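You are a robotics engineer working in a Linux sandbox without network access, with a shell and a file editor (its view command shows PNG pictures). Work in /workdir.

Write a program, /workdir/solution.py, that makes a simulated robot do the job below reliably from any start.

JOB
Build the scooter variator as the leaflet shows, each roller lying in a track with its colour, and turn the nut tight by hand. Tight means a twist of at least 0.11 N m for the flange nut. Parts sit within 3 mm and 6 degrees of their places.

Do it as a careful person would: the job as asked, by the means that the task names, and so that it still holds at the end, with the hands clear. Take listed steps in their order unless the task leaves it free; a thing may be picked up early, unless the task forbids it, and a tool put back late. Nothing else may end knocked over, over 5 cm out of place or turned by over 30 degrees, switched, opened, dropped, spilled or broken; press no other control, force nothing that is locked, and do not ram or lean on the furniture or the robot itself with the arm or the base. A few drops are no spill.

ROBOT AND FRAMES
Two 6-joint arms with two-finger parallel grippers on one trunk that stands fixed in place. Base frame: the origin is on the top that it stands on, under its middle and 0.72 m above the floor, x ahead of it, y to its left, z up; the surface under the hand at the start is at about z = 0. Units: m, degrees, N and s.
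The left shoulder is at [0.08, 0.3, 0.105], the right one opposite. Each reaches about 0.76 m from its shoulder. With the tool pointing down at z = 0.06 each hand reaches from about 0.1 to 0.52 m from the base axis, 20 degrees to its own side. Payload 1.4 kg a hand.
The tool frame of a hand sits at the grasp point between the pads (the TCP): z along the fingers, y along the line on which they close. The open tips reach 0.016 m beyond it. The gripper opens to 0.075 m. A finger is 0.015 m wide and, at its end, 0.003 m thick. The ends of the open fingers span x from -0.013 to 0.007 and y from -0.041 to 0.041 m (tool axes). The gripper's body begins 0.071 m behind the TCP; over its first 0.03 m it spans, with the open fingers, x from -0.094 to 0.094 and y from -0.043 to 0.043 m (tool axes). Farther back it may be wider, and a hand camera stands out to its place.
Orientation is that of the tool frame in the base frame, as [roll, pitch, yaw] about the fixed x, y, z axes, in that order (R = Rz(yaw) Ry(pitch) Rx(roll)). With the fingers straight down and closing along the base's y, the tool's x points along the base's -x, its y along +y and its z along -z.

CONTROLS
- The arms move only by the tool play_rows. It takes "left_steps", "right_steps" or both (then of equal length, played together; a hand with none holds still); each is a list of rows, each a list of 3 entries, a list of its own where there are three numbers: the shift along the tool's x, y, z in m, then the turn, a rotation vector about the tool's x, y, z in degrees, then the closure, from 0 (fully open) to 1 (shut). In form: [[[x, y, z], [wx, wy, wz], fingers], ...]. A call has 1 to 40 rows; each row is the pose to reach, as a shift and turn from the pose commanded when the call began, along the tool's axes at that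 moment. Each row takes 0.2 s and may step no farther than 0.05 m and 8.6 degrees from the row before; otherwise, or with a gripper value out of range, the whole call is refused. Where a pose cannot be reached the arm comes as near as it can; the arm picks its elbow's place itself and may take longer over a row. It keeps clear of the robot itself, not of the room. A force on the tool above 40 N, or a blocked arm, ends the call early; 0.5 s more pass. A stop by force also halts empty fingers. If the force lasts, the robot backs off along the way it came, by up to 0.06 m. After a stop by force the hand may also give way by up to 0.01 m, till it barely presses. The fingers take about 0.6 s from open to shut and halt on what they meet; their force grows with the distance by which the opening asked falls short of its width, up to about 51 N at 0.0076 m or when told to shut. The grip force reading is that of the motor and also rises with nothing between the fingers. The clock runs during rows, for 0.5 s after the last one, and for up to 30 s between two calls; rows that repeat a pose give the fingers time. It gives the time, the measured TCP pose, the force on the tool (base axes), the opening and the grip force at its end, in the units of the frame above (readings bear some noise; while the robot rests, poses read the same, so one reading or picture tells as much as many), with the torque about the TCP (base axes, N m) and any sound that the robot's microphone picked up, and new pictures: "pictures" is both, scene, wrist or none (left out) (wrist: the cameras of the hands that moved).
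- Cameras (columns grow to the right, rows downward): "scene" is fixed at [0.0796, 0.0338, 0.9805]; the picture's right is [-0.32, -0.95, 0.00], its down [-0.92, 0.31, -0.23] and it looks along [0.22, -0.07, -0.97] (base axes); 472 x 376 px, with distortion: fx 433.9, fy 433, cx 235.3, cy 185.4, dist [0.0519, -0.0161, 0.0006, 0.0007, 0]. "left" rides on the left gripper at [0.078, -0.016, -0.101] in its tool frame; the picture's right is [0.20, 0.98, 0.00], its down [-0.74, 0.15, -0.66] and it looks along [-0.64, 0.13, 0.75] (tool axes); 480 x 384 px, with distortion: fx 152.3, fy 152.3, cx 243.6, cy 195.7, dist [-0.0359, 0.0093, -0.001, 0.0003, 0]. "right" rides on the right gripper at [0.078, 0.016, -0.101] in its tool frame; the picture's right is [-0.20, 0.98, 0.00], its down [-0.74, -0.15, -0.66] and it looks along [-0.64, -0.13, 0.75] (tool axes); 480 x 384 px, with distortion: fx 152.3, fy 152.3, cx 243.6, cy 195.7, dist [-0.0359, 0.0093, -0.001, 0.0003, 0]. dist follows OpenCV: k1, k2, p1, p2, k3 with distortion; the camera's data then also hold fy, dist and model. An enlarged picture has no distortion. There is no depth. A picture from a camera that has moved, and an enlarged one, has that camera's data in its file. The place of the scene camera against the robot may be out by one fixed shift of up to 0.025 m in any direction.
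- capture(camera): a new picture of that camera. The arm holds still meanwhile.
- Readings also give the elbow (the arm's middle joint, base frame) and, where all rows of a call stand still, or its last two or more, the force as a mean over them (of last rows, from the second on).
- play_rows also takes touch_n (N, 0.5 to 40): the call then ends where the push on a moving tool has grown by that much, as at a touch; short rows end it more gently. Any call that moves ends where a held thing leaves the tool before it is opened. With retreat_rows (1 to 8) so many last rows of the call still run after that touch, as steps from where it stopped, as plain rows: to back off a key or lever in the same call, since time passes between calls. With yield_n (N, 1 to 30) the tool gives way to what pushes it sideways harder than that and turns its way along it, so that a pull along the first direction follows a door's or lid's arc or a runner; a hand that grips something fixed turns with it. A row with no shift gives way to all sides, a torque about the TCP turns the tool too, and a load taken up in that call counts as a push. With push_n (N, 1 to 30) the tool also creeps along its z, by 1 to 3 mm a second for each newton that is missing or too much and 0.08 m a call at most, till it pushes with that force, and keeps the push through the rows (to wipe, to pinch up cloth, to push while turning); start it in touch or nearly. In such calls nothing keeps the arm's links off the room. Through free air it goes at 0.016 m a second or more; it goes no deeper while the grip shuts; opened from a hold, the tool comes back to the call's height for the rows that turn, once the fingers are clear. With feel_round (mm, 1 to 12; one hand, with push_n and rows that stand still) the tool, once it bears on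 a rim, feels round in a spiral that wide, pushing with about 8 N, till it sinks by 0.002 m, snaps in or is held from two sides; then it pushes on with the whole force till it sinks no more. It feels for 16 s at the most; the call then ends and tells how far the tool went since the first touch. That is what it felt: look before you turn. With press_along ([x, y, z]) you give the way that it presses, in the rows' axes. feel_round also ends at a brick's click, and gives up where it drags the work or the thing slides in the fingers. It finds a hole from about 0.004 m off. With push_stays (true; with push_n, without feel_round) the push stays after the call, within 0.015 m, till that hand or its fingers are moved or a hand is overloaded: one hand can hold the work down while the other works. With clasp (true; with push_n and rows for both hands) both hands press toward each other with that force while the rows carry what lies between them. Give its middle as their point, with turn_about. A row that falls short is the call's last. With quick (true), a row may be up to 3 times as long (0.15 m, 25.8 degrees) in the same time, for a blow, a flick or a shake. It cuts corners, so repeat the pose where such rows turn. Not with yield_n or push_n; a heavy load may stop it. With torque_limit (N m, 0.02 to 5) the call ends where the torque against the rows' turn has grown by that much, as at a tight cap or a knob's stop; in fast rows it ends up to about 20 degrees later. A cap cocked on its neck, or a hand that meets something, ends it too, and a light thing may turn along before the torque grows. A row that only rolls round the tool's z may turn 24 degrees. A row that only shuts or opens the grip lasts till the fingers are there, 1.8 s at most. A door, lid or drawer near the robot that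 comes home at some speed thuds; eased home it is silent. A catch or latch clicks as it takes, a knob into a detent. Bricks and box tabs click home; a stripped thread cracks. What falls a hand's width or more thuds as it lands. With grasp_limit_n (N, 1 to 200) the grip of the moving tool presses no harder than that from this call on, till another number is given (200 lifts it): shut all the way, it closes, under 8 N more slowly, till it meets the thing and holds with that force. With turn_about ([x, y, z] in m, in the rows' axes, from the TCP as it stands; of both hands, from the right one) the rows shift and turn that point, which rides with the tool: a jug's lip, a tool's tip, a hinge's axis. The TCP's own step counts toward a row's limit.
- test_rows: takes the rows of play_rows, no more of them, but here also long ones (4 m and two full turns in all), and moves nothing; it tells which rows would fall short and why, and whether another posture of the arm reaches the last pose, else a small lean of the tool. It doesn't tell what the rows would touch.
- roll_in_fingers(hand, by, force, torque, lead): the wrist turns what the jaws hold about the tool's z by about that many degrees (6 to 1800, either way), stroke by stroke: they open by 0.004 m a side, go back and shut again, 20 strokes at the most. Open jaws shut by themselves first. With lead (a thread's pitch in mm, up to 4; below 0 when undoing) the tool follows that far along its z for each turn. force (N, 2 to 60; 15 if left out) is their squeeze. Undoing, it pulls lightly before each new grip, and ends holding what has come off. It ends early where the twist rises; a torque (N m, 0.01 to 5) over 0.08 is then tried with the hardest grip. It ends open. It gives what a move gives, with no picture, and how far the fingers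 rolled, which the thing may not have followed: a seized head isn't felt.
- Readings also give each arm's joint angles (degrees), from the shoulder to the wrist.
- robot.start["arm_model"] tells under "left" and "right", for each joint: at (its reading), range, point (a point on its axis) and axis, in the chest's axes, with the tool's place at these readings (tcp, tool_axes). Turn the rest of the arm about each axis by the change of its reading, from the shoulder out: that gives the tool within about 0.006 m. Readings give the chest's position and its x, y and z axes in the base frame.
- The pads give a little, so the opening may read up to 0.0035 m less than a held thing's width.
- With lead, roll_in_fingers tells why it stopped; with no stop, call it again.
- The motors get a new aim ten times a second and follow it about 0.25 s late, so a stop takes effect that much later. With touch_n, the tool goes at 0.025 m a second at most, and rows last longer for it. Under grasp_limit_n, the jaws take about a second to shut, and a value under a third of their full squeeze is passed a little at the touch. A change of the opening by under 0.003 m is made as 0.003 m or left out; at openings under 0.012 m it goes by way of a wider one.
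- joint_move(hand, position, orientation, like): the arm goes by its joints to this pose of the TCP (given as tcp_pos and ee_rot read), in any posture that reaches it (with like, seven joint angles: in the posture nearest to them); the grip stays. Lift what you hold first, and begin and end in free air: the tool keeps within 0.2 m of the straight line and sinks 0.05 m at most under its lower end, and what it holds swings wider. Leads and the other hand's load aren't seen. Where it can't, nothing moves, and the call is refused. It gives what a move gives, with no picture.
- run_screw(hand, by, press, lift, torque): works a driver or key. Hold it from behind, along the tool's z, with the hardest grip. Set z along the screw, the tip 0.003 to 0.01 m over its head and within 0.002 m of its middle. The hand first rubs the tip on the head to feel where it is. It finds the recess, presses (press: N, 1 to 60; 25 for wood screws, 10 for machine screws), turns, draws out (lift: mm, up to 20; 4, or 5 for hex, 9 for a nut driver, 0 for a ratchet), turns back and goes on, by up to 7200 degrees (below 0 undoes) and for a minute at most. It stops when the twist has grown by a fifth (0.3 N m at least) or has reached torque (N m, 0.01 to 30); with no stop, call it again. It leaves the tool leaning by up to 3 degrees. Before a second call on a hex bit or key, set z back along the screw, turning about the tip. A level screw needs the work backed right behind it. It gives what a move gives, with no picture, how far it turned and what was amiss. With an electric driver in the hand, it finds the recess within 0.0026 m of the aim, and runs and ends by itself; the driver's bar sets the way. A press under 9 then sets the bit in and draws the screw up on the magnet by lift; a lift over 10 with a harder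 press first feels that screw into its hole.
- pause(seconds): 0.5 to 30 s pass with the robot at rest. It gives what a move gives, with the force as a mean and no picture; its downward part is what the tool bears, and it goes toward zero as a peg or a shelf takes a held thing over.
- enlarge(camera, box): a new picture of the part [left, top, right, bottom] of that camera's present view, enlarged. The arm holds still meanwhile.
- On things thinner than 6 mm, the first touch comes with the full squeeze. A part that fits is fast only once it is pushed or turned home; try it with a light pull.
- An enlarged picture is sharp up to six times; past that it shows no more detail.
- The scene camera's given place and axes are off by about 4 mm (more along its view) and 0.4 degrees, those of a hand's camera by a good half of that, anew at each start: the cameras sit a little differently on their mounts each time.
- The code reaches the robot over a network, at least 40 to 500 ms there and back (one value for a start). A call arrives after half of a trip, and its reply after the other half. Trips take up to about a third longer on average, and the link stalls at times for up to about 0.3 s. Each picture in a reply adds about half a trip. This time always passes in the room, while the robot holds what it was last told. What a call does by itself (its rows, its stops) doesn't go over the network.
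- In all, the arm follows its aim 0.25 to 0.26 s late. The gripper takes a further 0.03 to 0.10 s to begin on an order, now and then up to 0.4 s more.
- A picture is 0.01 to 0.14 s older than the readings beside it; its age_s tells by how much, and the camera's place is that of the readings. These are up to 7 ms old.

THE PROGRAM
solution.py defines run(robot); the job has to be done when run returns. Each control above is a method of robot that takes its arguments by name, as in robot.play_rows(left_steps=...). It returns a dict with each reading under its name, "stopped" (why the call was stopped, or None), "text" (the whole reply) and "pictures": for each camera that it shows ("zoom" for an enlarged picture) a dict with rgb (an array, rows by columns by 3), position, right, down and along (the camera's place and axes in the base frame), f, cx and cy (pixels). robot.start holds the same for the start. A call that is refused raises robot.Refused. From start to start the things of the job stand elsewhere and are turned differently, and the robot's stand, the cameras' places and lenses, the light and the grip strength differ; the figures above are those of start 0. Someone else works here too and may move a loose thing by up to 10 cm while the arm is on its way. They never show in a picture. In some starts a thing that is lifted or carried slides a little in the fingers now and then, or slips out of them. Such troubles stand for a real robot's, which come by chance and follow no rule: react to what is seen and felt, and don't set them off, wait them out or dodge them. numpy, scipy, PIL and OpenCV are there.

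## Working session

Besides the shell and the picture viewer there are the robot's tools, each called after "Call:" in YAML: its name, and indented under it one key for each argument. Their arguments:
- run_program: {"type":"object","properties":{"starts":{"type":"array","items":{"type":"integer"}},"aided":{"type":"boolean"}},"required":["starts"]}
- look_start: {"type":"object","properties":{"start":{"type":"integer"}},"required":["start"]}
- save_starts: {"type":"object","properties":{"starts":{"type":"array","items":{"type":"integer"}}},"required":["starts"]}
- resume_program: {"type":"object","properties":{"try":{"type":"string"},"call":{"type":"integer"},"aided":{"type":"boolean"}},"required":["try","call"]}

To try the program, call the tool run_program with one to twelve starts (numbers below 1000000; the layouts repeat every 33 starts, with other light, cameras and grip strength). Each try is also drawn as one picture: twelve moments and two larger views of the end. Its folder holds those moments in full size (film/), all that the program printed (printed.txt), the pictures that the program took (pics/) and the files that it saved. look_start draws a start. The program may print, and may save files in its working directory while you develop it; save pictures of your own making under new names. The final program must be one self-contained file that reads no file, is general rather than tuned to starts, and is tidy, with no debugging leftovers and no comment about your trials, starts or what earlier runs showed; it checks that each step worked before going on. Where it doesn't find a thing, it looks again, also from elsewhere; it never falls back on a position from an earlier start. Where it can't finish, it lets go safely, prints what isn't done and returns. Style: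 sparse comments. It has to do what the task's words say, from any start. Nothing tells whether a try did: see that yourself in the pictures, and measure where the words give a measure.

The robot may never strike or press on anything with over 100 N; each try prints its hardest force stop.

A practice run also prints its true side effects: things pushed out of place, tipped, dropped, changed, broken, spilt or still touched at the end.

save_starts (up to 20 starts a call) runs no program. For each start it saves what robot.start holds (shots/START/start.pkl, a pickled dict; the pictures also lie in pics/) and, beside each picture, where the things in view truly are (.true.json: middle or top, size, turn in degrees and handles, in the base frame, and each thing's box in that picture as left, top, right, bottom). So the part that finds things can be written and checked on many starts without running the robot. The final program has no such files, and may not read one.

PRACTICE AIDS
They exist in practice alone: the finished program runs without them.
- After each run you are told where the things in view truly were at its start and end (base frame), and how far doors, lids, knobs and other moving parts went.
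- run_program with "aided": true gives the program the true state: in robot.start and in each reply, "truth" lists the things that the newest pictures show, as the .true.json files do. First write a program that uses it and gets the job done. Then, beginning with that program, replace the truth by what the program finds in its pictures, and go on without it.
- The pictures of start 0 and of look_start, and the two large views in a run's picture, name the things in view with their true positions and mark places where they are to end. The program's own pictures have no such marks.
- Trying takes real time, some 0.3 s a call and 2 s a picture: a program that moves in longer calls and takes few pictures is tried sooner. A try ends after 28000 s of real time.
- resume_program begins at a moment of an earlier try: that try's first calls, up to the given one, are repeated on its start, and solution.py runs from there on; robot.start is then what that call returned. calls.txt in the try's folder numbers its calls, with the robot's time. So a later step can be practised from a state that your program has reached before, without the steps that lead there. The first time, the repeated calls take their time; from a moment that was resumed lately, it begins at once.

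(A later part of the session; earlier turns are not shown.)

Call:
run_program:
  starts: [2,4,6,7,8,9,10,11]

```text
start 2: the program ran to its end; ended at 141 s after 98 calls; force stops 0; side effects: none; picture: runs/019_start2/film.png
truly, at the start (base frame, m): long steel sleeve middle [0.122, -0.155, 0.019], turned -100.0 degrees; red roller middle [0.278, -0.021, 0.019], turned 174.0 degrees; red roller middle [0.272, -0.076, 0.019], turned 174.0 degrees; red roller middle [0.267, -0.131, 0.019], turned 174.0 degrees; green roller middle [0.369, -0.012, 0.019], turned 173.0 degrees; green roller middle [0.362, -0.066, 0.019], turned 173.0 degrees; green roller middle [0.356, -0.121, 0.019], turned 173.0 degrees; notched ramp plate middle [0.306, -0.637, 0.006], turned -71.0 degrees; white slide piece middle [0.4, -0.177, 0.009], turned -101.0 degrees; white slide piece middle [0.076, -0.64, 0.009], turned -12.0 degrees; white slide piece middle [0.383, -0.286, 0.009], turned -81.0 degrees; short black spacer middle [0.369, -0.448, 0.004], turned 153.0 degrees; flange nut middle [0.184, -0.424, 0.006], turned 21.0 degrees; leaflet middle [0.601, -0.361, 0.133], turned -86.0 degrees; grooved roller strip middle [0.362, -0.066, 0.006], turned -97.0 degrees; grooved roller strip middle [0.272, -0.076, 0.006], turned -96.0 degrees
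truly, at the end (base frame, m): long steel sleeve middle [0.123, -0.156, 0.019], turned -107.0 degrees; red roller middle [0.278, -0.021, 0.019], turned 174.0 degrees; red roller middle [0.272, -0.076, 0.019], turned 174.0 degrees; red roller middle [0.267, -0.131, 0.019], turned 174.0 degrees; green roller middle [0.369, -0.012, 0.019], turned 173.0 degrees; green roller middle [0.362, -0.066, 0.019], turned 173.0 degrees; green roller middle [0.356, -0.121, 0.019], turned 173.0 degrees; notched ramp plate middle [0.306, -0.637, 0.006], turned -71.0 degrees; white slide piece middle [0.4, -0.177, 0.009], turned -101.0 degrees; white slide piece middle [0.076, -0.64, 0.009], turned -12.0 degrees; white slide piece middle [0.383, -0.286, 0.009], turned -81.0 degrees; short black spacer middle [0.369, -0.448, 0.004], turned 153.0 degrees; flange nut middle [0.184, -0.424, 0.006], turned 21.0 degrees; grooved roller strip middle [0.272, -0.076, 0.006], turned -96.0 degrees; grooved roller strip middle [0.362, -0.066, 0.006], turned -97.0 degrees
FAILED Setback('the sleeve slipped')

start 4: the program ran to its end; ended at 1234 s after 916 calls; force stops 0; side effects: none; picture: runs/019_start4/film.png
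truly, at the start (base frame, m): long steel sleeve middle [0.093, 0.168, 0.019], turned -42.0 degrees; red roller middle [0.298, 0.309, 0.019], turned -177.0 degrees; red roller middle [0.301, 0.254, 0.019], turned -177.0 degrees; red roller middle [0.304, 0.199, 0.019], turned -177.0 degrees; green roller middle [0.389, 0.202, 0.019], turned -159.0 degrees; green roller middle [0.409, 0.151, 0.019], turned -159.0 degrees; green roller middle [0.429, 0.099, 0.019], turned -159.0 degrees; notched ramp plate middle [0.422, -0.292, 0.006], turned -43.0 degrees; white slide piece middle [0.342, -0.092, 0.009], turned -25.0 degrees; white slide piece middle [0.382, -0.068, 0.009], turned -24.0 degrees; white slide piece middle [0.2, 0.146, 0.009], turned -84.0 degrees; short black spacer middle [0.15, -0.114, 0.004], turned -132.0 degrees; flange nut middle [0.231, -0.328, 0.006], turned 34.0 degrees; grooved roller strip middle [0.301, 0.254, 0.006], turned -87.0 degrees; grooved roller strip middle [0.409, 0.15, 0.006], turned -69.0 degrees; leaflet middle [0.614, 0.068, 0.133], turned -92.0 degrees
truly, at the end (base frame, m): long steel sleeve middle [0.295, 0.05, 0.043], turned 167.0 degrees; red roller middle [0.316, 0.062, 0.053], turned 30.0 degrees; red roller middle [0.274, 0.062, 0.053], turned 150.0 degrees; red roller middle [0.295, 0.026, 0.053], turned -90.0 degrees; green roller middle [0.274, 0.038, 0.053], turned -150.0 degrees; green roller middle [0.316, 0.038, 0.053], turned 149.0 degrees; green roller middle [0.295, 0.074, 0.053], turned 89.0 degrees; notched ramp plate middle [0.295, 0.05, 0.068], turned 149.0 degrees; white slide piece middle [0.316, 0.013, 0.067], turned -60.0 degrees; white slide piece middle [0.253, 0.05, 0.067], turned 180.0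 degrees; white slide piece middle [0.316, 0.086, 0.067], turned 60.0 degrees; short black spacer middle [0.295, 0.05, 0.078], turned 107.0 degrees; flange nut middle [0.295, 0.05, 0.088], turned 89.0 degrees; grooved roller strip middle [0.301, 0.254, 0.006], turned -87.0 degrees

start 6: the program ran to its end; ended at 1134 s after 798 calls; force stops 0; side effects: none; picture: runs/019_start6/film.png
truly, at the start (base frame, m): long steel sleeve middle [0.24, 0.126, 0.019], turned 51.0 degrees; red roller middle [0.188, 0.3, 0.019], turned -175.0 degrees; red roller middle [0.193, 0.246, 0.019], turned -175.0 degrees; red roller middle [0.198, 0.191, 0.019], turned -175.0 degrees; green roller middle [0.406, 0.259, 0.019], turned -173.0 degrees; green roller middle [0.413, 0.205, 0.019], turned -173.0 degrees; green roller middle [0.42, 0.15, 0.019], turned -173.0 degrees; notched ramp plate middle [0.352, -0.374, 0.006], turned 65.0 degrees; white slide piece middle [0.412, 0.032, 0.009], turned -88.0 degrees; white slide piece middle [0.298, -0.264, 0.009], turned 32.0 degrees; white slide piece middle [0.169, -0.104, 0.009], turned -40.0 degrees; short black spacer middle [0.185, 0.009, 0.004], turned 150.0 degrees; flange nut middle [0.222, -0.255, 0.006], turned -44.0 degrees; grooved roller strip middle [0.413, 0.205, 0.006], turned -83.0 degrees; grooved roller strip middle [0.193, 0.246, 0.006], turned -85.0 degrees; leaflet middle [0.576, 0.025, 0.133], turned -87.0 degrees
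truly, at the end (base frame, m): long steel sleeve middle [0.295, 0.0, 0.043], turned 35.0 degrees; red roller middle [0.274, 0.012, 0.053], turned -30.0 degrees; red roller middle [0.316, 0.012, 0.053], turned 30.0 degrees; green roller middle [0.274, -0.012, 0.053], turned 29.0 degrees; green roller middle [0.316, -0.012, 0.053], turned 150.0 degrees; green roller middle [0.295, 0.025, 0.053], turned 90.0 degrees; notched ramp plate middle [0.295, 0.0, 0.068], turned 29.0 degrees; white slide piece middle [0.316, 0.036, 0.067], turned 60.0 degrees; white slide piece middle [0.316, -0.036, 0.067], turned -60.0 degrees; white slide piece middle [0.253, 0.0, 0.067], turned -180.0 degrees; short black spacer middle [0.295, 0.0, 0.078], turned 149.0 degrees; flange nut middle [0.295, 0.0, 0.088], turned -151.0 degrees; grooved roller strip middle [0.193, 0.246, 0.006], turned -85.0 degrees; grooved roller strip middle [0.413, 0.205, 0.006], turned -82.0 degrees

start 7: the program ran to its end; ended at 746 s after 652 calls; force stops 0; side effects: none; picture: runs/019_start7/film.png
truly, at the start (base frame, m): long steel sleeve middle [0.255, -0.253, 0.019], turned 118.0 degrees; red roller middle [0.147, 0.19, 0.019], turned -176.0 degrees; red roller middle [0.151, 0.136, 0.019], turned -176.0 degrees; red roller middle [0.154, 0.081, 0.019], turned -176.0 degrees; green roller middle [0.382, 0.308, 0.019], turned -173.0 degrees; green roller middle [0.389, 0.253, 0.019], turned -173.0 degrees; green roller middle [0.396, 0.198, 0.019], turned -173.0 degrees; notched ramp plate middle [0.431, -0.347, 0.006], turned 72.0 degrees; white slide piece middle [0.337, -0.318, 0.009], turned 20.0 degrees; white slide piece middle [0.105, -0.19, 0.009], turned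 -167.0 degrees; white slide piece middle [0.162, -0.332, 0.009], turned -88.0 degrees; short black spacer middle [0.413, -0.116, 0.004], turned -96.0 degrees; flange nut middle [0.323, -0.123, 0.006], turned -121.0 degrees; grooved roller strip middle [0.389, 0.253, 0.006], turned -83.0 degrees; grooved roller strip middle [0.15, 0.136, 0.006], turned -86.0 degrees; leaflet middle [0.576, 0.019, 0.133], turned -83.0 degrees
truly, at the end (base frame, m): notched ramp plate middle [0.295, 0.0, 0.068], turned 150.0 degrees; white slide piece middle [0.316, -0.036, 0.067], turned -60.0 degrees; white slide piece middle [0.178, -0.134, 0.007], turned -168.0 degrees; white slide piece middle [0.253, 0.0, 0.067], turned 180.0 degrees; short black spacer middle [0.413, -0.116, 0.004], turned -96.0 degrees; flange nut middle [0.323, -0.123, 0.006], turned -121.0 degrees; grooved roller strip middle [0.15, 0.136, 0.006], turned -86.0 degrees; grooved roller strip middle [0.389, 0.253, 0.006], turned -83.0 degrees; leaflet middle [0.576, 0.019, 0.133], turned -83.0 degrees
FAILED UnboundLocalError("cannot access local variable 'arm' where it is not associated with a value")

start 8: the program ran to its end; ended at 863 s after 578 calls; force stops 0; side effects: none; picture: runs/019_start8/film.png
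truly, at the start (base frame, m): long steel sleeve middle [0.414, 0.096, 0.019], turned 171.0 degrees; red roller middle [0.223, 0.329, 0.019], turned 165.0 degrees; red roller middle [0.209, 0.275, 0.019], turned 165.0 degrees; red roller middle [0.195, 0.222, 0.019], turned 165.0 degrees; green roller middle [0.367, 0.334, 0.019], turned 168.0 degrees; green roller middle [0.355, 0.28, 0.019], turned 168.0 degrees; green roller middle [0.344, 0.226, 0.019], turned 168.0 degrees; notched ramp plate middle [0.256, -0.178, 0.006], turned -147.0 degrees; white slide piece middle [0.206, 0.028, 0.009], turned 121.0 degrees; white slide piece middle [0.115, 0.072, 0.009], turned -27.0 degrees; white slide piece middle [0.429, 0.136, 0.009], turned -146.0 degrees; short black spacer middle [0.161, -0.037, 0.004], turned 2.0 degrees; flange nut middle [0.277, -0.329, 0.006], turned 124.0 degrees; grooved roller strip middle [0.355, 0.28, 0.006], turned -102.0 degrees; grooved roller strip middle [0.208, 0.275, 0.006], turned -105.0 degrees; leaflet middle [0.602, 0.062, 0.133], turned -91.0 degrees
truly, at the end (base frame, m): long steel sleeve middle [0.295, 0.05, 0.043], turned -70.0 degrees; red roller middle [0.316, 0.062, 0.053], turned 29.0 degrees; red roller middle [0.295, 0.026, 0.053], turned -90.0 degrees; red roller middle [0.274, 0.062, 0.053], turned 151.0 degrees; green roller middle [0.295, 0.075, 0.053], turned -90.0 degrees; green roller middle [0.316, 0.037, 0.053], turned 150.0 degrees; green roller middle [0.275, 0.038, 0.053], turned -151.0 degrees; notched ramp plate middle [0.295, 0.05, 0.068], turned 31.0 degrees; white slide piece middle [0.206, 0.028, 0.009], turned 121.0 degrees; white slide piece middle [0.316, 0.086, 0.067], turned 60.0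 degrees; white slide piece middle [0.456, 0.22, 0.009], turned -145.0 degrees; short black spacer middle [0.161, -0.037, 0.004], turned 2.0 degrees; flange nut middle [0.277, -0.329, 0.006], turned 124.0 degrees; grooved roller strip middle [0.209, 0.275, 0.006], turned -105.0 degrees; grooved roller strip middle [0.355, 0.28, 0.006], turned -102.0 degrees
FAILED AttributeError("'NoneType' object has no attribute 'kind'")

start 9: the program ran to its end; ended at 977 s after 799 calls; force stops 0; side effects: none; picture: runs/019_start9/film.png
truly, at the start (base frame, m): long steel sleeve middle [0.336, -0.316, 0.019], turned -17.0 degrees; red roller middle [0.142, 0.252, 0.019], turned 179.0 degrees; red roller middle [0.141, 0.197, 0.019], turned 179.0 degrees; red roller middle [0.14, 0.142, 0.019], turned 179.0 degrees; green roller middle [0.404, 0.29, 0.019], turned -165.0 degrees; green roller middle [0.418, 0.237, 0.019], turned -165.0 degrees; green roller middle [0.432, 0.183, 0.019], turned -165.0 degrees; notched ramp plate middle [0.024, -0.134, 0.006], turned -69.0 degrees; white slide piece middle [0.203, 0.036, 0.009], turned 99.0 degrees; white slide piece middle [0.399, -0.247, 0.009], turned -151.0 degrees; white slide piece middle [0.267, -0.254, 0.009], turned 34.0 degrees; short black spacer middle [0.428, 0.031, 0.004], turned 101.0 degrees; flange nut middle [0.186, -0.153, 0.006], turned -32.0 degrees; grooved roller strip middle [0.418, 0.236, 0.006], turned -75.0 degrees; grooved roller strip middle [0.141, 0.197, 0.006], turned -91.0 degrees; leaflet middle [0.607, 0.029, 0.133], turned -88.0 degrees
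truly, at the end (base frame, m): red roller middle [0.295, -0.024, 0.053], turned -90.0 degrees; red roller middle [0.274, 0.012, 0.053], turned 150.0 degrees; red roller middle [0.317, 0.012, 0.053], turned -150.0 degrees; green roller middle [0.274, -0.012, 0.053], turned -150.0 degrees; green roller middle [0.316, -0.012, 0.053], turned 150.0 degrees; green roller middle [0.295, 0.024, 0.053], turned -90.0 degrees; notched ramp plate middle [0.295, 0.0, 0.068], turned 30.0 degrees; white slide piece middle [0.316, 0.036, 0.067], turned 59.0 degrees; white slide piece middle [0.253, 0.0, 0.067], turned 180.0 degrees; white slide piece middle [0.316, -0.036, 0.067], turned -61.0 degrees; short black spacer middle [0.295, 0.0, 0.078], turned -65.0 degrees; flange nut middle [0.295, 0.0, 0.088], turned -150.0 degrees; grooved roller strip middle [0.141, 0.197, 0.006], turned -91.0 degrees; grooved roller strip middle [0.418, 0.236, 0.006], turned -75.0 degrees

start 10: the program ran to its end; ended at 434 s after 439 calls; force stops 0; side effects: none; picture: runs/019_start10/film.png
truly, at the start (base frame, m): long steel sleeve middle [0.279, -0.457, 0.019], turned -56.0 degrees; red roller middle [0.1, 0.029, 0.019], turned -140.0 degrees; red roller middle [0.135, -0.014, 0.019], turned -140.0 degrees; red roller middle [0.17, -0.056, 0.019], turned -140.0 degrees; green roller middle [0.358, 0.12, 0.019], turned -178.0 degrees; green roller middle [0.36, 0.065, 0.019], turned -178.0 degrees; green roller middle [0.361, 0.01, 0.019], turned -178.0 degrees; notched ramp plate middle [0.443, -0.139, 0.006], turned -2.0 degrees; white slide piece middle [0.168, -0.24, 0.009], turned 87.0 degrees; white slide piece middle [0.28, -0.543, 0.009], turned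 -123.0 degrees; white slide piece middle [0.356, -0.524, 0.009], turned -160.0 degrees; short black spacer middle [0.333, -0.397, 0.004], turned -116.0 degrees; leaflet middle [0.618, -0.179, 0.133], turned -90.0 degrees; grooved roller strip middle [0.359, 0.065, 0.006], turned -88.0 degrees; belt spray can middle [0.675, 0.3, 0.095], turned -65.0 degrees; grooved roller strip middle [0.135, -0.014, 0.006], turned -50.0 degrees
truly, at the end (base frame, m): long steel sleeve middle [0.295, -0.2, 0.043], turned -114.0 degrees; red roller middle [0.1, 0.029, 0.019], turned -140.0 degrees; red roller middle [0.295, -0.224, 0.053], turned -91.0 degrees; red roller middle [0.274, -0.187, 0.053], turned -30.0 degrees; green roller middle [0.358, 0.12, 0.019], turned -178.0 degrees; green roller middle [0.36, 0.065, 0.019], turned -178.0 degrees; green roller middle [0.361, 0.01, 0.019], turned -178.0 degrees; notched ramp plate middle [0.443, -0.139, 0.006], turned -2.0 degrees; white slide piece middle [0.168, -0.24, 0.009], turned 87.0 degrees; white slide piece middle [0.28, -0.543, 0.009], turned -123.0 degrees; white slide piece middle [0.356, -0.524, 0.009], turned -160.0 degrees; short black spacer middle [0.333, -0.397, 0.004], turned -116.0 degrees; flange nut middle [0.267, -0.6, 0.006], turned 34.0 degrees; grooved roller strip middle [0.135, -0.014, 0.006], turned -50.0 degrees; leaflet middle [0.618, -0.179, 0.133], turned -90.0 degrees; grooved roller strip middle [0.359, 0.065, 0.006], turned -88.0 degrees
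FAILED AttributeError("'NoneType' object has no attribute 'kind'")

start 11: the program ran to its end; ended at 984 s after 820 calls; force stops 0; side effects: none; picture: runs/019_start11/film.png
truly, at the start (base frame, m): long steel sleeve middle [0.207, -0.208, 0.019], turned -178.0 degrees; red roller middle [0.22, 0.103, 0.019], turned 160.0 degrees; red roller middle [0.2, 0.051, 0.019], turned 160.0 degrees; red roller middle [0.181, 0.0, 0.019], turned 160.0 degrees; green roller middle [0.399, 0.102, 0.019], turned -162.0 degrees; green roller middle [0.417, 0.049, 0.019], turned -162.0 degrees; green roller middle [0.434, -0.003, 0.019], turned -162.0 degrees; notched ramp plate middle [0.34, -0.39, 0.006], turned 82.0 degrees; white slide piece middle [0.201, -0.354, 0.009], turned 68.0 degrees; white slide piece middle [0.386, -0.291, 0.009], turned 31.0 degrees; white slide piece middle [0.145, -0.181, 0.009], turned 156.0 degrees; short black spacer middle [0.394, -0.227, 0.004], turned -124.0 degrees; flange nut middle [0.165, -0.474, 0.006], turned 168.0 degrees; grooved roller strip middle [0.416, 0.049, 0.006], turned -72.0 degrees; leaflet middle [0.618, -0.115, 0.133], turned -90.0 degrees; belt spray can middle [0.675, 0.4, 0.095], turned -65.0 degrees
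truly, at the end (base frame, m): long steel sleeve middle [0.295, -0.1, 0.043], turned 121.0 degrees; red roller middle [0.316, -0.088, 0.053], turned 29.0 degrees; red roller middle [0.295, -0.124, 0.053], turned -91.0 degrees; red roller middle [0.274, -0.088, 0.053], turned 150.0 degrees; green roller middle [0.295, -0.076, 0.053], turned -90.0 degrees; green roller middle [0.274, -0.112, 0.053], turned -150.0 degrees; notched ramp plate middle [0.295, -0.1, 0.068], turned -90.0 degrees; white slide piece middle [0.317, -0.063, 0.067], turned 60.0 degrees; white slide piece middle [0.316, -0.136, 0.067], turned -61.0 degrees; white slide piece middle [0.253, -0.1, 0.067], turned 180.0 degrees; short black spacer middle [0.295, -0.1, 0.078], turned -82.0 degrees; flange nut middle [0.295, -0.1, 0.088], turned 149.0 degrees
```

```bash
cd /workdir; for s in 2 4 6 7 8 9 10 11; do echo "== $s"; grep -E '^(SETBACK|CALL|dots|DONE)|relay \[' runs/019_start$s/log.txt | grep -v 'torque grew' | cut -c1-150 | sed 's/  */ /g' | uniq -c; done; grep -h -A9 '^plan' runs/019_start2/log.txt | grep -v ^fit | cut -c1-120; grep -h '^CALL' runs/019_start{2,7}/log.txt | head -3 | cut -c150-500
```

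```text
== 2
      1 dots [ 10. -5.17 4. -9. 12. -13. ] []
      1 CALL 95 play_rows stopped in row 3 (right hand): the held thing left the tool; the commanded pose is now the measured one | clock: 135.8 left_tcp_pos:
      1 SETBACK the sleeve slipped
== 4
      1 dots [ 8.89 -10. 8. -4.36 8.77 -9. ] []
      1 DONE
== 6
      1 dots [ 8.92 -8. 10. -8. 8.9 -11.78] []
      1 DONE
== 7
      1 dots [ 10.47 -10. 9. -9.67 7. -10.93] []
      2 SETBACK the slide piece is not where it was
      1 SETBACK the slide piece is out of reach
== 8
      1 dots [ 10.8 -10. 11. -8. 8.25 -9.67] []
      5 SETBACK the slide piece is not where it was
== 9
      1 dots [ 9. -6. 9. -9. 5. -10.02] []
      1 DONE
== 10
      1 dots [ 5. -4.54 4.82 -7. 7.9 -8.92] []
      1 SETBACK the sleeve is not where it was
      6 SETBACK the red roller is not where it was
== 11
      1 dots [ 9. -7.23 7.78 -8. 9.26 -9.03] []
      1 DONE
plan sleeve 1.6 right lean 0.0 relay False
table sleeve 0.77 dz -0.94 [ 0.31  0.1   0.    0.    0.   -0.03]
table sleeve 0.79 dz -0.72 [ 0.21  0.01  0.    0.    0.   -0.03]
pick sleeve right short -0.3 [0.23 0.46 0.26 0.04 0.25 0.01]
CALL 95 play_rows stopped in row 3 (right hand): the held thing left the tool; the commanded pose is now the measured on
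SETBACK the sleeve slipped
Traceback (most recent call last):
  File "solution.py", line 1675, in run
: [0.1509, 0.4564, 0.2053] left_ee_rot: [180.0, 20.1, -120.2] left_wrist_force: [-0.4, -0.4, 0.1] left_torque: [0.01, 0.03, -0.01] left_gripper_width: 0.075 left_finger_force: []
```

```bash
cd /workdir && ls && wc -l src/*.py dev/*.py && cat mk.sh mkr.sh && cat src/00_head.py src/10_shape.py
```

```text
dev
exp
mk.sh
mkr.sh
pics
runs
shots
solution.py
src
start0
view
   104 src/00_head.py
    77 src/10_shape.py
    20 src/12_solid.py
   158 src/15_models.py
   145 src/20_vision.py
    68 src/25_kinds.py
    97 src/30_kinematics.py
    66 src/33_eye.py
   142 src/35_arm.py
   141 src/40_room.py
   260 src/50_survey.py
   324 src/60_job.py
    30 dev/ba1.py
    72 dev/base.py
    50 dev/calf.py
    65 dev/calp.py
    44 dev/calv.py
    27 dev/chk1.py
     8 dev/kerr.py
    23 dev/kerr2.py
    65 dev/kerr3.py
    51 dev/lib.py
    14 dev/mont.py
    12 dev/offline.py
     5 dev/showlog.py
    20 dev/side.py
    23 dev/tri.py
    75 dev/wrap.py
  2186 total
#!/bin/bash
cd /workdir; cat src/*.py dev/wrap.py "$@" > solution.py; python -c "import ast;ast.parse(open('/workdir/solution.py').read())"
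#!/bin/bash
# mkr.sh RUN CALL exp.py : exp.py defines go(B, robot)
cd /workdir; (cat src/*.py dev/wrap.py $3; echo; echo "import base64,zlib"; python -c "
import base64,zlib;print('BLOB=zlib.decompress(base64.b64decode(%r))'%base64.b64encode(zlib.compress(open('runs/$1/ck/$2.pkl','rb').read())))"
echo "def _run(robot): NCALL[0]=$2; go(restore(BLOB,robot),robot)") > solution.py; python -c "import ast;ast.parse(open('/workdir/solution.py').read())"; ls -la solution.py
"""Builds a scooter variator: sleeve, rollers, ramp plate, slide pieces, spacer and nut."""
import cv2
import numpy as np
from scipy.spatial import ConvexHull
from scipy.spatial.transform import Rotation

MM = 1e-3
DEG = np.pi / 180
X, Y, Z = np.eye(3)


class Trouble(Exception):
    """The job can't go on; the message says why."""


class Setback(Trouble):
    """A step did not work and may be tried again."""


# ---------------------------------------------------------------- rigid motion

def pose(rot=np.eye(3), at=(0, 0, 0)):
    T = np.zeros(np.broadcast_shapes(np.shape(rot)[:-2], np.shape(at)[:-1]) + (4, 4))
    T[..., :3, :3], T[..., :3, 3], T[..., 3, 3] = rot, at, 1
    return T


def shift(x=0.0, y=0.0, z=0.0):
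    return pose(at=(x, y, z))


def rotation(vector):
    return cv2.Rodrigues(np.array(vector, float))[0]


def turn(axis, degrees):
    K, a = skew(axis), np.asarray(degrees, float)[..., None, None] * DEG
    return pose(np.eye(3) + np.sin(a) * K + (1 - np.cos(a)) * K @ K)


def rotvec(rot):
    return Rotation.from_matrix(rot[:3, :3]).as_rotvec()


def inverse(T):
    return np.linalg.inv(T)


def apply(T, points):
    """Takes one pose with any points, or a stack of poses with a list of points."""
    moved = np.asarray(points) @ np.swapaxes(T[..., :3, :3], -1, -2)
    return moved + (T[:3, 3] if T.ndim == 2 else T[..., None, :3, 3])


def motion(step):
    return pose(rotation(step[3:]), step[:3])


def between(A, B):
    """The step, in A's axes, that leads from A to B."""
    D = inverse(A) @ B
    return np.r_[D[:3, 3], rotvec(D)]


def skew(v):
    return np.array([[0, -v[2], v[1]], [v[2], 0, -v[0]], [-v[1], v[0], 0]])


def adjoint(T):
    """Carries a small step from the frame T to the frame that T is given in."""
    R = T[:3, :3]
    return np.block([[R, skew(T[:3, 3]) @ R], [np.zeros((3, 3)), R]])


def norm(v):
    return np.linalg.norm(v, axis=-1)


def unit(v):
    return v / np.maximum(norm(v), 1e-12)[..., None]


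def angle(a, b):
    return np.arccos(np.clip(unit(a) @ unit(b), -1, 1)) / DEG


def heading(v):
    return np.arctan2(v[..., 1], v[..., 0]) / DEG


def wrap(degrees, period=360):
    return (degrees + period / 2) % period - period / 2


def spread(mm, degrees):
    """A covariance of a pose from its standard deviations."""
    return np.diag(np.r_[np.ones(3) * mm * MM, np.ones(3) * degrees * DEG] ** 2)


def rigid(columns):
    U, _, V = np.linalg.svd(np.array(columns, float).T)
    return U @ V


# ---------------------------------------------------------------- shapes

def polygon(radius, sides, z, start=0.0):
    a = (start + np.arange(sides) * 360 / sides) * DEG
    return np.c_[radius * np.cos(a), radius * np.sin(a), np.full(sides, z)]


def rectangle(x0, x1, y, z):
    return np.array([[x0, -y, z], [x1, -y, z], [x1, y, z], [x0, y, z]], float)


class Shape:
    """The edges that a thing shows and the solids that hide them. Sizes are given in mm."""

    def __init__(self, step):
        self.step, self.frame = step, pose()
        self.points, self.tangents = np.zeros((0, 3)), np.zeros((0, 3))
        self.barrels, self.hulls, self.tubes = [], [], []

    def _add(self, points, tangents):
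        self.points = np.vstack([self.points, apply(self.frame, points * MM)])
        self.tangents = np.vstack([self.tangents, unit(tangents) @ self.frame[:3, :3].T])

    def _samples(self, length):
        n = max(1, int(length / self.step))
        return (np.arange(n) + 0.5) / n

    def line(self, *corners):
        for a, b in zip(np.array(corners[:-1], float), np.array(corners[1:], float)):
            t = 0.06 + 0.88 * self._samples(norm(b - a))
            self._add(a + t[:, None] * (b - a), np.tile(b - a, (len(t), 1)))

    def loop(self, corners):
        self.line(*corners, corners[0])

    def ring(self, radius, z, start=0, end=360):
        a = (start + (end - start) * self._samples(radius * (end - start) * DEG)) * DEG
        self._add(np.c_[radius * np.cos(a), radius * np.sin(a), 0 * a + z], np.c_[-np.sin(a), np.cos(a), 0 * a])

    def barrel(self, radius, z0, z1):
        self.barrels.append((self.frame, radius * MM, (z0 + (z1 - z0) * self._samples(z1 - z0)) * MM))

    def hull(self, *corners):
        planes = ConvexHull(apply(self.frame, np.vstack(corners) * MM)).equations
        self.hulls.append(np.unique(planes.round(7), axis=0))

    def tube(self, inner, outer, z0, z1):
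        self.tubes.append((inverse(self.frame), np.array([inner, outer, z0, z1]) * MM))

    def edges(self, eye):
        points, tangents = [self.points], [self.tangents]
        for frame, radius, heights in self.barrels:
            e = apply(inverse(frame), eye)
            half = np.arccos(min(1, radius / max(norm(e[:2]), 1e-6)))
            for a in np.arctan2(e[1], e[0]) + np.array([-half, half]):
                points.append(apply(frame, heights[:, None] * Z + [radius * np.cos(a), radius * np.sin(a), 0]))
                tangents.append(np.tile(frame[:3, 2], (len(heights), 1)))
        return np.vstack(points), np.vstack(tangents)

    def hides(self, eye, points, grow):
        """Which of the points the solids, grown by so much, hide from the eye."""
        hidden = np.zeros(len(points), bool)
        for planes in self.hulls:
            near = planes[:, :3] @ eye + planes[:, 3] - grow
            rise = (points - eye) @ planes[:, :3].T
            t = -near / np.where(np.abs(rise) < 1e-12, 1e-12, rise)
            hidden |= np.where(rise < 0, t, 0).max(1).clip(0) < np.where(rise < 0, 1, t).min(1).clip(None, 1)
        for back, (inner, outer, z0, z1) in self.tubes:
            e = apply(back, eye)
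            d = apply(back, points) - e
            t = np.sort((np.array([z0 - grow, z1 + grow]) - e[2]) / (d[:, 2:] + 1e-12), 1).clip(0, 1)
            closest = (-(d[:, :2] @ e[:2]) / (norm(d[:, :2]) ** 2 + 1e-12)).clip(t[:, 0], t[:, 1])
            r = [norm(e[:2] + s[:, None] * d[:, :2]) for s in (t[:, 0], t[:, 1], closest)]
            hidden |= (t[:, 1] > t[:, 0]) & (r[2] < outer + grow) & (np.maximum(r[0], r[1]) > inner - grow)
        return hidden
```

```bash
cd /workdir && cat src/12_solid.py src/15_models.py
```

```text
class Solid:
    """An obstacle: a prism whose plan is a rectangle with a round margin, or only its wall. Sizes in mm."""

    def __init__(self, T, z0, z1, radius=0.0, half=(0, 0), wall=None):
        self.pose, self.back, self.sizes = T, inverse(T), (z0, z1, radius, half, wall)

    def moved(self, T):
        return Solid(T @ self.pose, *self.sizes)

    def distance(self, points):
        z0, z1, radius, half, wall = self.sizes
        p = apply(self.back, points) / MM
        x, y = np.abs(p[..., 0]) - half[0], np.abs(p[..., 1]) - half[1]
        side = np.hypot(x.clip(0), y.clip(0)) + np.maximum(x, y).clip(None, 0) - radius
        if wall:
            side = np.maximum(side, -side - wall)
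        end = np.maximum(z0 - p[..., 2], p[..., 2] - z1)
        return (np.hypot(side.clip(0), end.clip(0)) + np.maximum(side, end).clip(None, 0)) * MM


TRACKS = 30 + 60 * np.arange(6)
FINS = 60 + 120 * np.arange(3)
SHAFT_TOP = 95.1 * MM


def fixture_shape():
    """The pulley half, clamped on its base plate around the shaft."""
    s = Shape(2)

    def bolt(x, y, top):
        s.frame = shift(x * MM, y * MM)
        s.loop(polygon(5.45, 6, top))
        s.ring(6.38, top - 5.35)
        s.hull(polygon(5.45, 6, top), polygon(5.45, 6, top - 5.35))

    for radius, z in (52.43, 58.04), (56, 57.2), (56, 36.9), (11.54, 50.2), (14.97, 49.55), (4.75, 95.1):
        s.ring(radius, z)
    for sizes in (52.43, 56, 37, 57.2), (0, 56, 37, 42.5), (11.54, 15, 42, 49.7), (0, 7, 42, 74), (0, 5.9, 74, 94), (0, 4.7, 90, 95.1):
        s.tube(*sizes)
    s.barrel(6.96, 53, 73)
    s.barrel(5.96, 77, 92)
    s.loop(rectangle(-80, 80, 80, 6))
    s.hull(rectangle(-80, 80, 80, 6), rectangle(-80, 80, 80, 0))
    for x, y, _ in rectangle(-69.06, 69.06, 69.06, 0):
        bolt(x, y, 13)
    for a in TRACKS:
        s.frame = turn(Z, a)
        s.line((27.05, -7.58, 43.2), (27.05, 7.58, 43.2))
        s.line((44, -7.58, 51), (52.08, -7.58, 54.7), (52.08, 7.58, 54.7), (44, 7.58, 51))
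        s.hull(rectangle(27.05, 52.08, 7.58, 43.2), rectangle(52, 52.08, 7.58, 54.7))
        for side in -1, 1:
            s.line((20, side * 9.14, 52.2), (50, side * 9.14, 52.2))
            s.line((20, side * 10.3, 52.1), (50, side * 10.3, 52.1))
            s.hull([(r, side * y, z) for r in (18, 51) for y, z in ((8, 42), (8, 49.7), (9.14, 52.2), (10.3, 52.1), (10.3, 42))])
        s.frame = s.frame @ shift(44 * MM, 0, 51 * MM) @ turn(Y, -24.7)
        s.ring(4.06, 0)
    for a in FINS:
        s.frame = turn(Z, a)
        for side in -1, 1:
            s.line(*[(r, side * y, z) for r, y, z in ((42.03, 2, 51), (42.03, 2, 67.05), (52.63, 2, 67.05), (52.63, 2, 51))])
            s.line(*[(r, side * y, z) for r, y, z in ((42.03, 2, 67.05), (42.03, 0.68, 70.2), (52.63, 0.68, 70.2), (52.63, 2, 67.05))])
        s.hull(rectangle(42.03, 52.63, 2, 42), rectangle(42.03, 52.63, 2, 67.05), rectangle(42.03, 52.63, 0.68, 70.2))
        s.frame = turn(Z, a + 30)
        s.loop(rectangle(53.2, 69.1, 6.6, 61.75))
        s.hull(rectangle(53.2, 69.1, 6.6, 61.75), rectangle(53.2, 69.1, 6.6, 58))
        s.hull(rectangle(59, 69.1, 7, 58), rectangle(59, 69.1, 7, 6))
        bolt(*apply(s.frame, [63.1, 0, 0])[:2], 67.8)
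    return s


def fixture_solids():
    solids = [Solid(pose(), 0, 6, half=(80, 80)), Solid(pose(), 0, 52.2, 56), Solid(pose(), 0, 58, 56, wall=3.6),
              Solid(pose(), 0, 74, 7), Solid(pose(), 0, 95.1, 6)]
    solids += [Solid(shift(*corner * MM), 0, 13, 6.4) for corner in rectangle(-69, 69, 69, 0)]
    for a in FINS:
        post = turn(Z, a + 30) @ shift(62 * MM)
        solids += [Solid(turn(Z, a) @ shift(47.3 * MM), 0, 70.2, half=(5.3, 2)),
                   Solid(post, 0, 62, half=(8.5, 7)), Solid(post, 0, 68, 7)]
    return solids


def finger_corners(side, opening):
    """Front and back edges of a finger, inside and outside, from the tip up: 4 x 4 points in mm."""
    levels = [(16, -4, 0, 3.1), (6, -14.5, 0.15, 4.9), (-10.45, -29, 1, 7.95), (-40, -57, 2.7, 19.9)]
    points = [[(6.5, inner, z), (6.5, outer, z), (back, inner + 2.5, z), (back, inner, z)] for z, back, inner, outer in levels]
    return (np.array(points) + Y * opening / MM / 2) * [1, side, 1]


def finger_shape(opening):
    s = Shape(1)
    for side in -1, 1:
        c = finger_corners(side, opening)
        s.line(*c[[0, 2, 3], 1])
        s.line(*c[1:, 3])
        s.line(c[0, 0], c[0, 1])
        s.hull(*c[:3])
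        s.hull(*c[2:], c[3] + 1.2 * (c[3] - c[2]))
    return s


def ring_shape(inner, outer, height, bevel):
    s = Shape(1)
    for z in 0.8, height - 0.8:
        s.ring(inner, z)
    for z in bevel, height - bevel:
        s.ring(outer, z)
    s.barrel(outer, 1.5, height - 1.5)
    s.tube(inner, outer, bevel, height - bevel)
    return s


def roller_shape():
    """Its axis is y and its origin is its middle."""
    s = Shape(1)
    s.frame = turn(X, 90)
    for side in -1, 1:
        s.ring(8.96, side * 6.1)
        s.ring(8, side * 7)
        s.ring(6.4, side * 7)
    s.barrel(8.96, -6, 6)
    s.tube(0, 8.96, -6.1, 6.1)
    s.tube(0, 8, -7, 7)
    return s


def plate_shape():
    """It has a notch at +x."""
    s = Shape(2)
    for radius, z in (13.63, 11.15), (7.03, 11.15), (14, 3.15):
        s.ring(radius, z)
    s.tube(7.03, 13.63, 3, 11.15)
    s.tube(7.03, 36.5, 0, 3.1)
    a = np.linspace(7.86, 112.14, 7) * DEG
    rim = np.c_[50.65 * np.cos(a), 50.65 * np.sin(a), 0 * a + 3.15]
    for notch in 0, 120, 240:
        s.frame = turn(Z, notch)
        s.line(rim[0] * [1, -1, 1], (36.55, -6.92, 3.15), (37.15, 0, 3.15), (36.55, 6.92, 3.15), *rim)
        s.hull(rim, rim * [1, 1, 0], [(12, 7, 3.1), (0, 14, 3.1)])
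        for rib in 30, 90:
            s.frame = turn(Z, notch + rib)
            s.loop(rectangle(16.8, 45.45, 4.4, 3.4))
    return s


def piece_shape():
    """Its slot opens toward +x."""
    def outline(back, front, half, slot, z):
        corners = [(back, half), (front, half), (front, slot), (-1.57, slot)]
        return np.array([(x, -y, z) for x, y in corners] + [(x, y, z) for x, y in corners[::-1]])

    s = Shape(1)
    top, chin = outline(-7, 7, 9.03, 2.46, 17), outline(-7, 7, 9.03, 2.46, 7.5)
    neck, knee, foot = outline(-5.43, 7, 6.75, 2.46, 7.5), outline(-5.43, 7, 6.75, 2.46, 3.3), outline(-4.1, 7, 5.15, 3.7, 0)
    s.loop(top)
    for level in chin, foot:
        s.line(*level[5:], *level[:3])
    for i in 0, 1, 2, 5, 6, 7:
        s.line(top[i], chin[i])
        s.line(neck[i], knee[i], foot[i])
    for block in [0, 1, 2, 3], [4, 5, 6, 7], [0, 3, 4, 7]:
        s.hull(top[block], chin[block])
        s.hull(neck[block], knee[block], foot[block])
    return s


def nut_shape():
    """Two of its flats face along y."""
    s = Shape(1)
    shoulder, root = polygon(9.85, 6, 10.85), polygon(9.85, 6, 2.45)
    for corners in polygon(6.38, 6, 12), shoulder, root:
        s.loop(corners)
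    for a, b in zip(shoulder, root):
        s.line(a, b)
    s.ring(12, 1.9)
    s.ring(6.4, 0)
    s.hull(root, shoulder, polygon(8.6, 6, 12))
    s.tube(0, 12, 0, 1.9)
    return s
```

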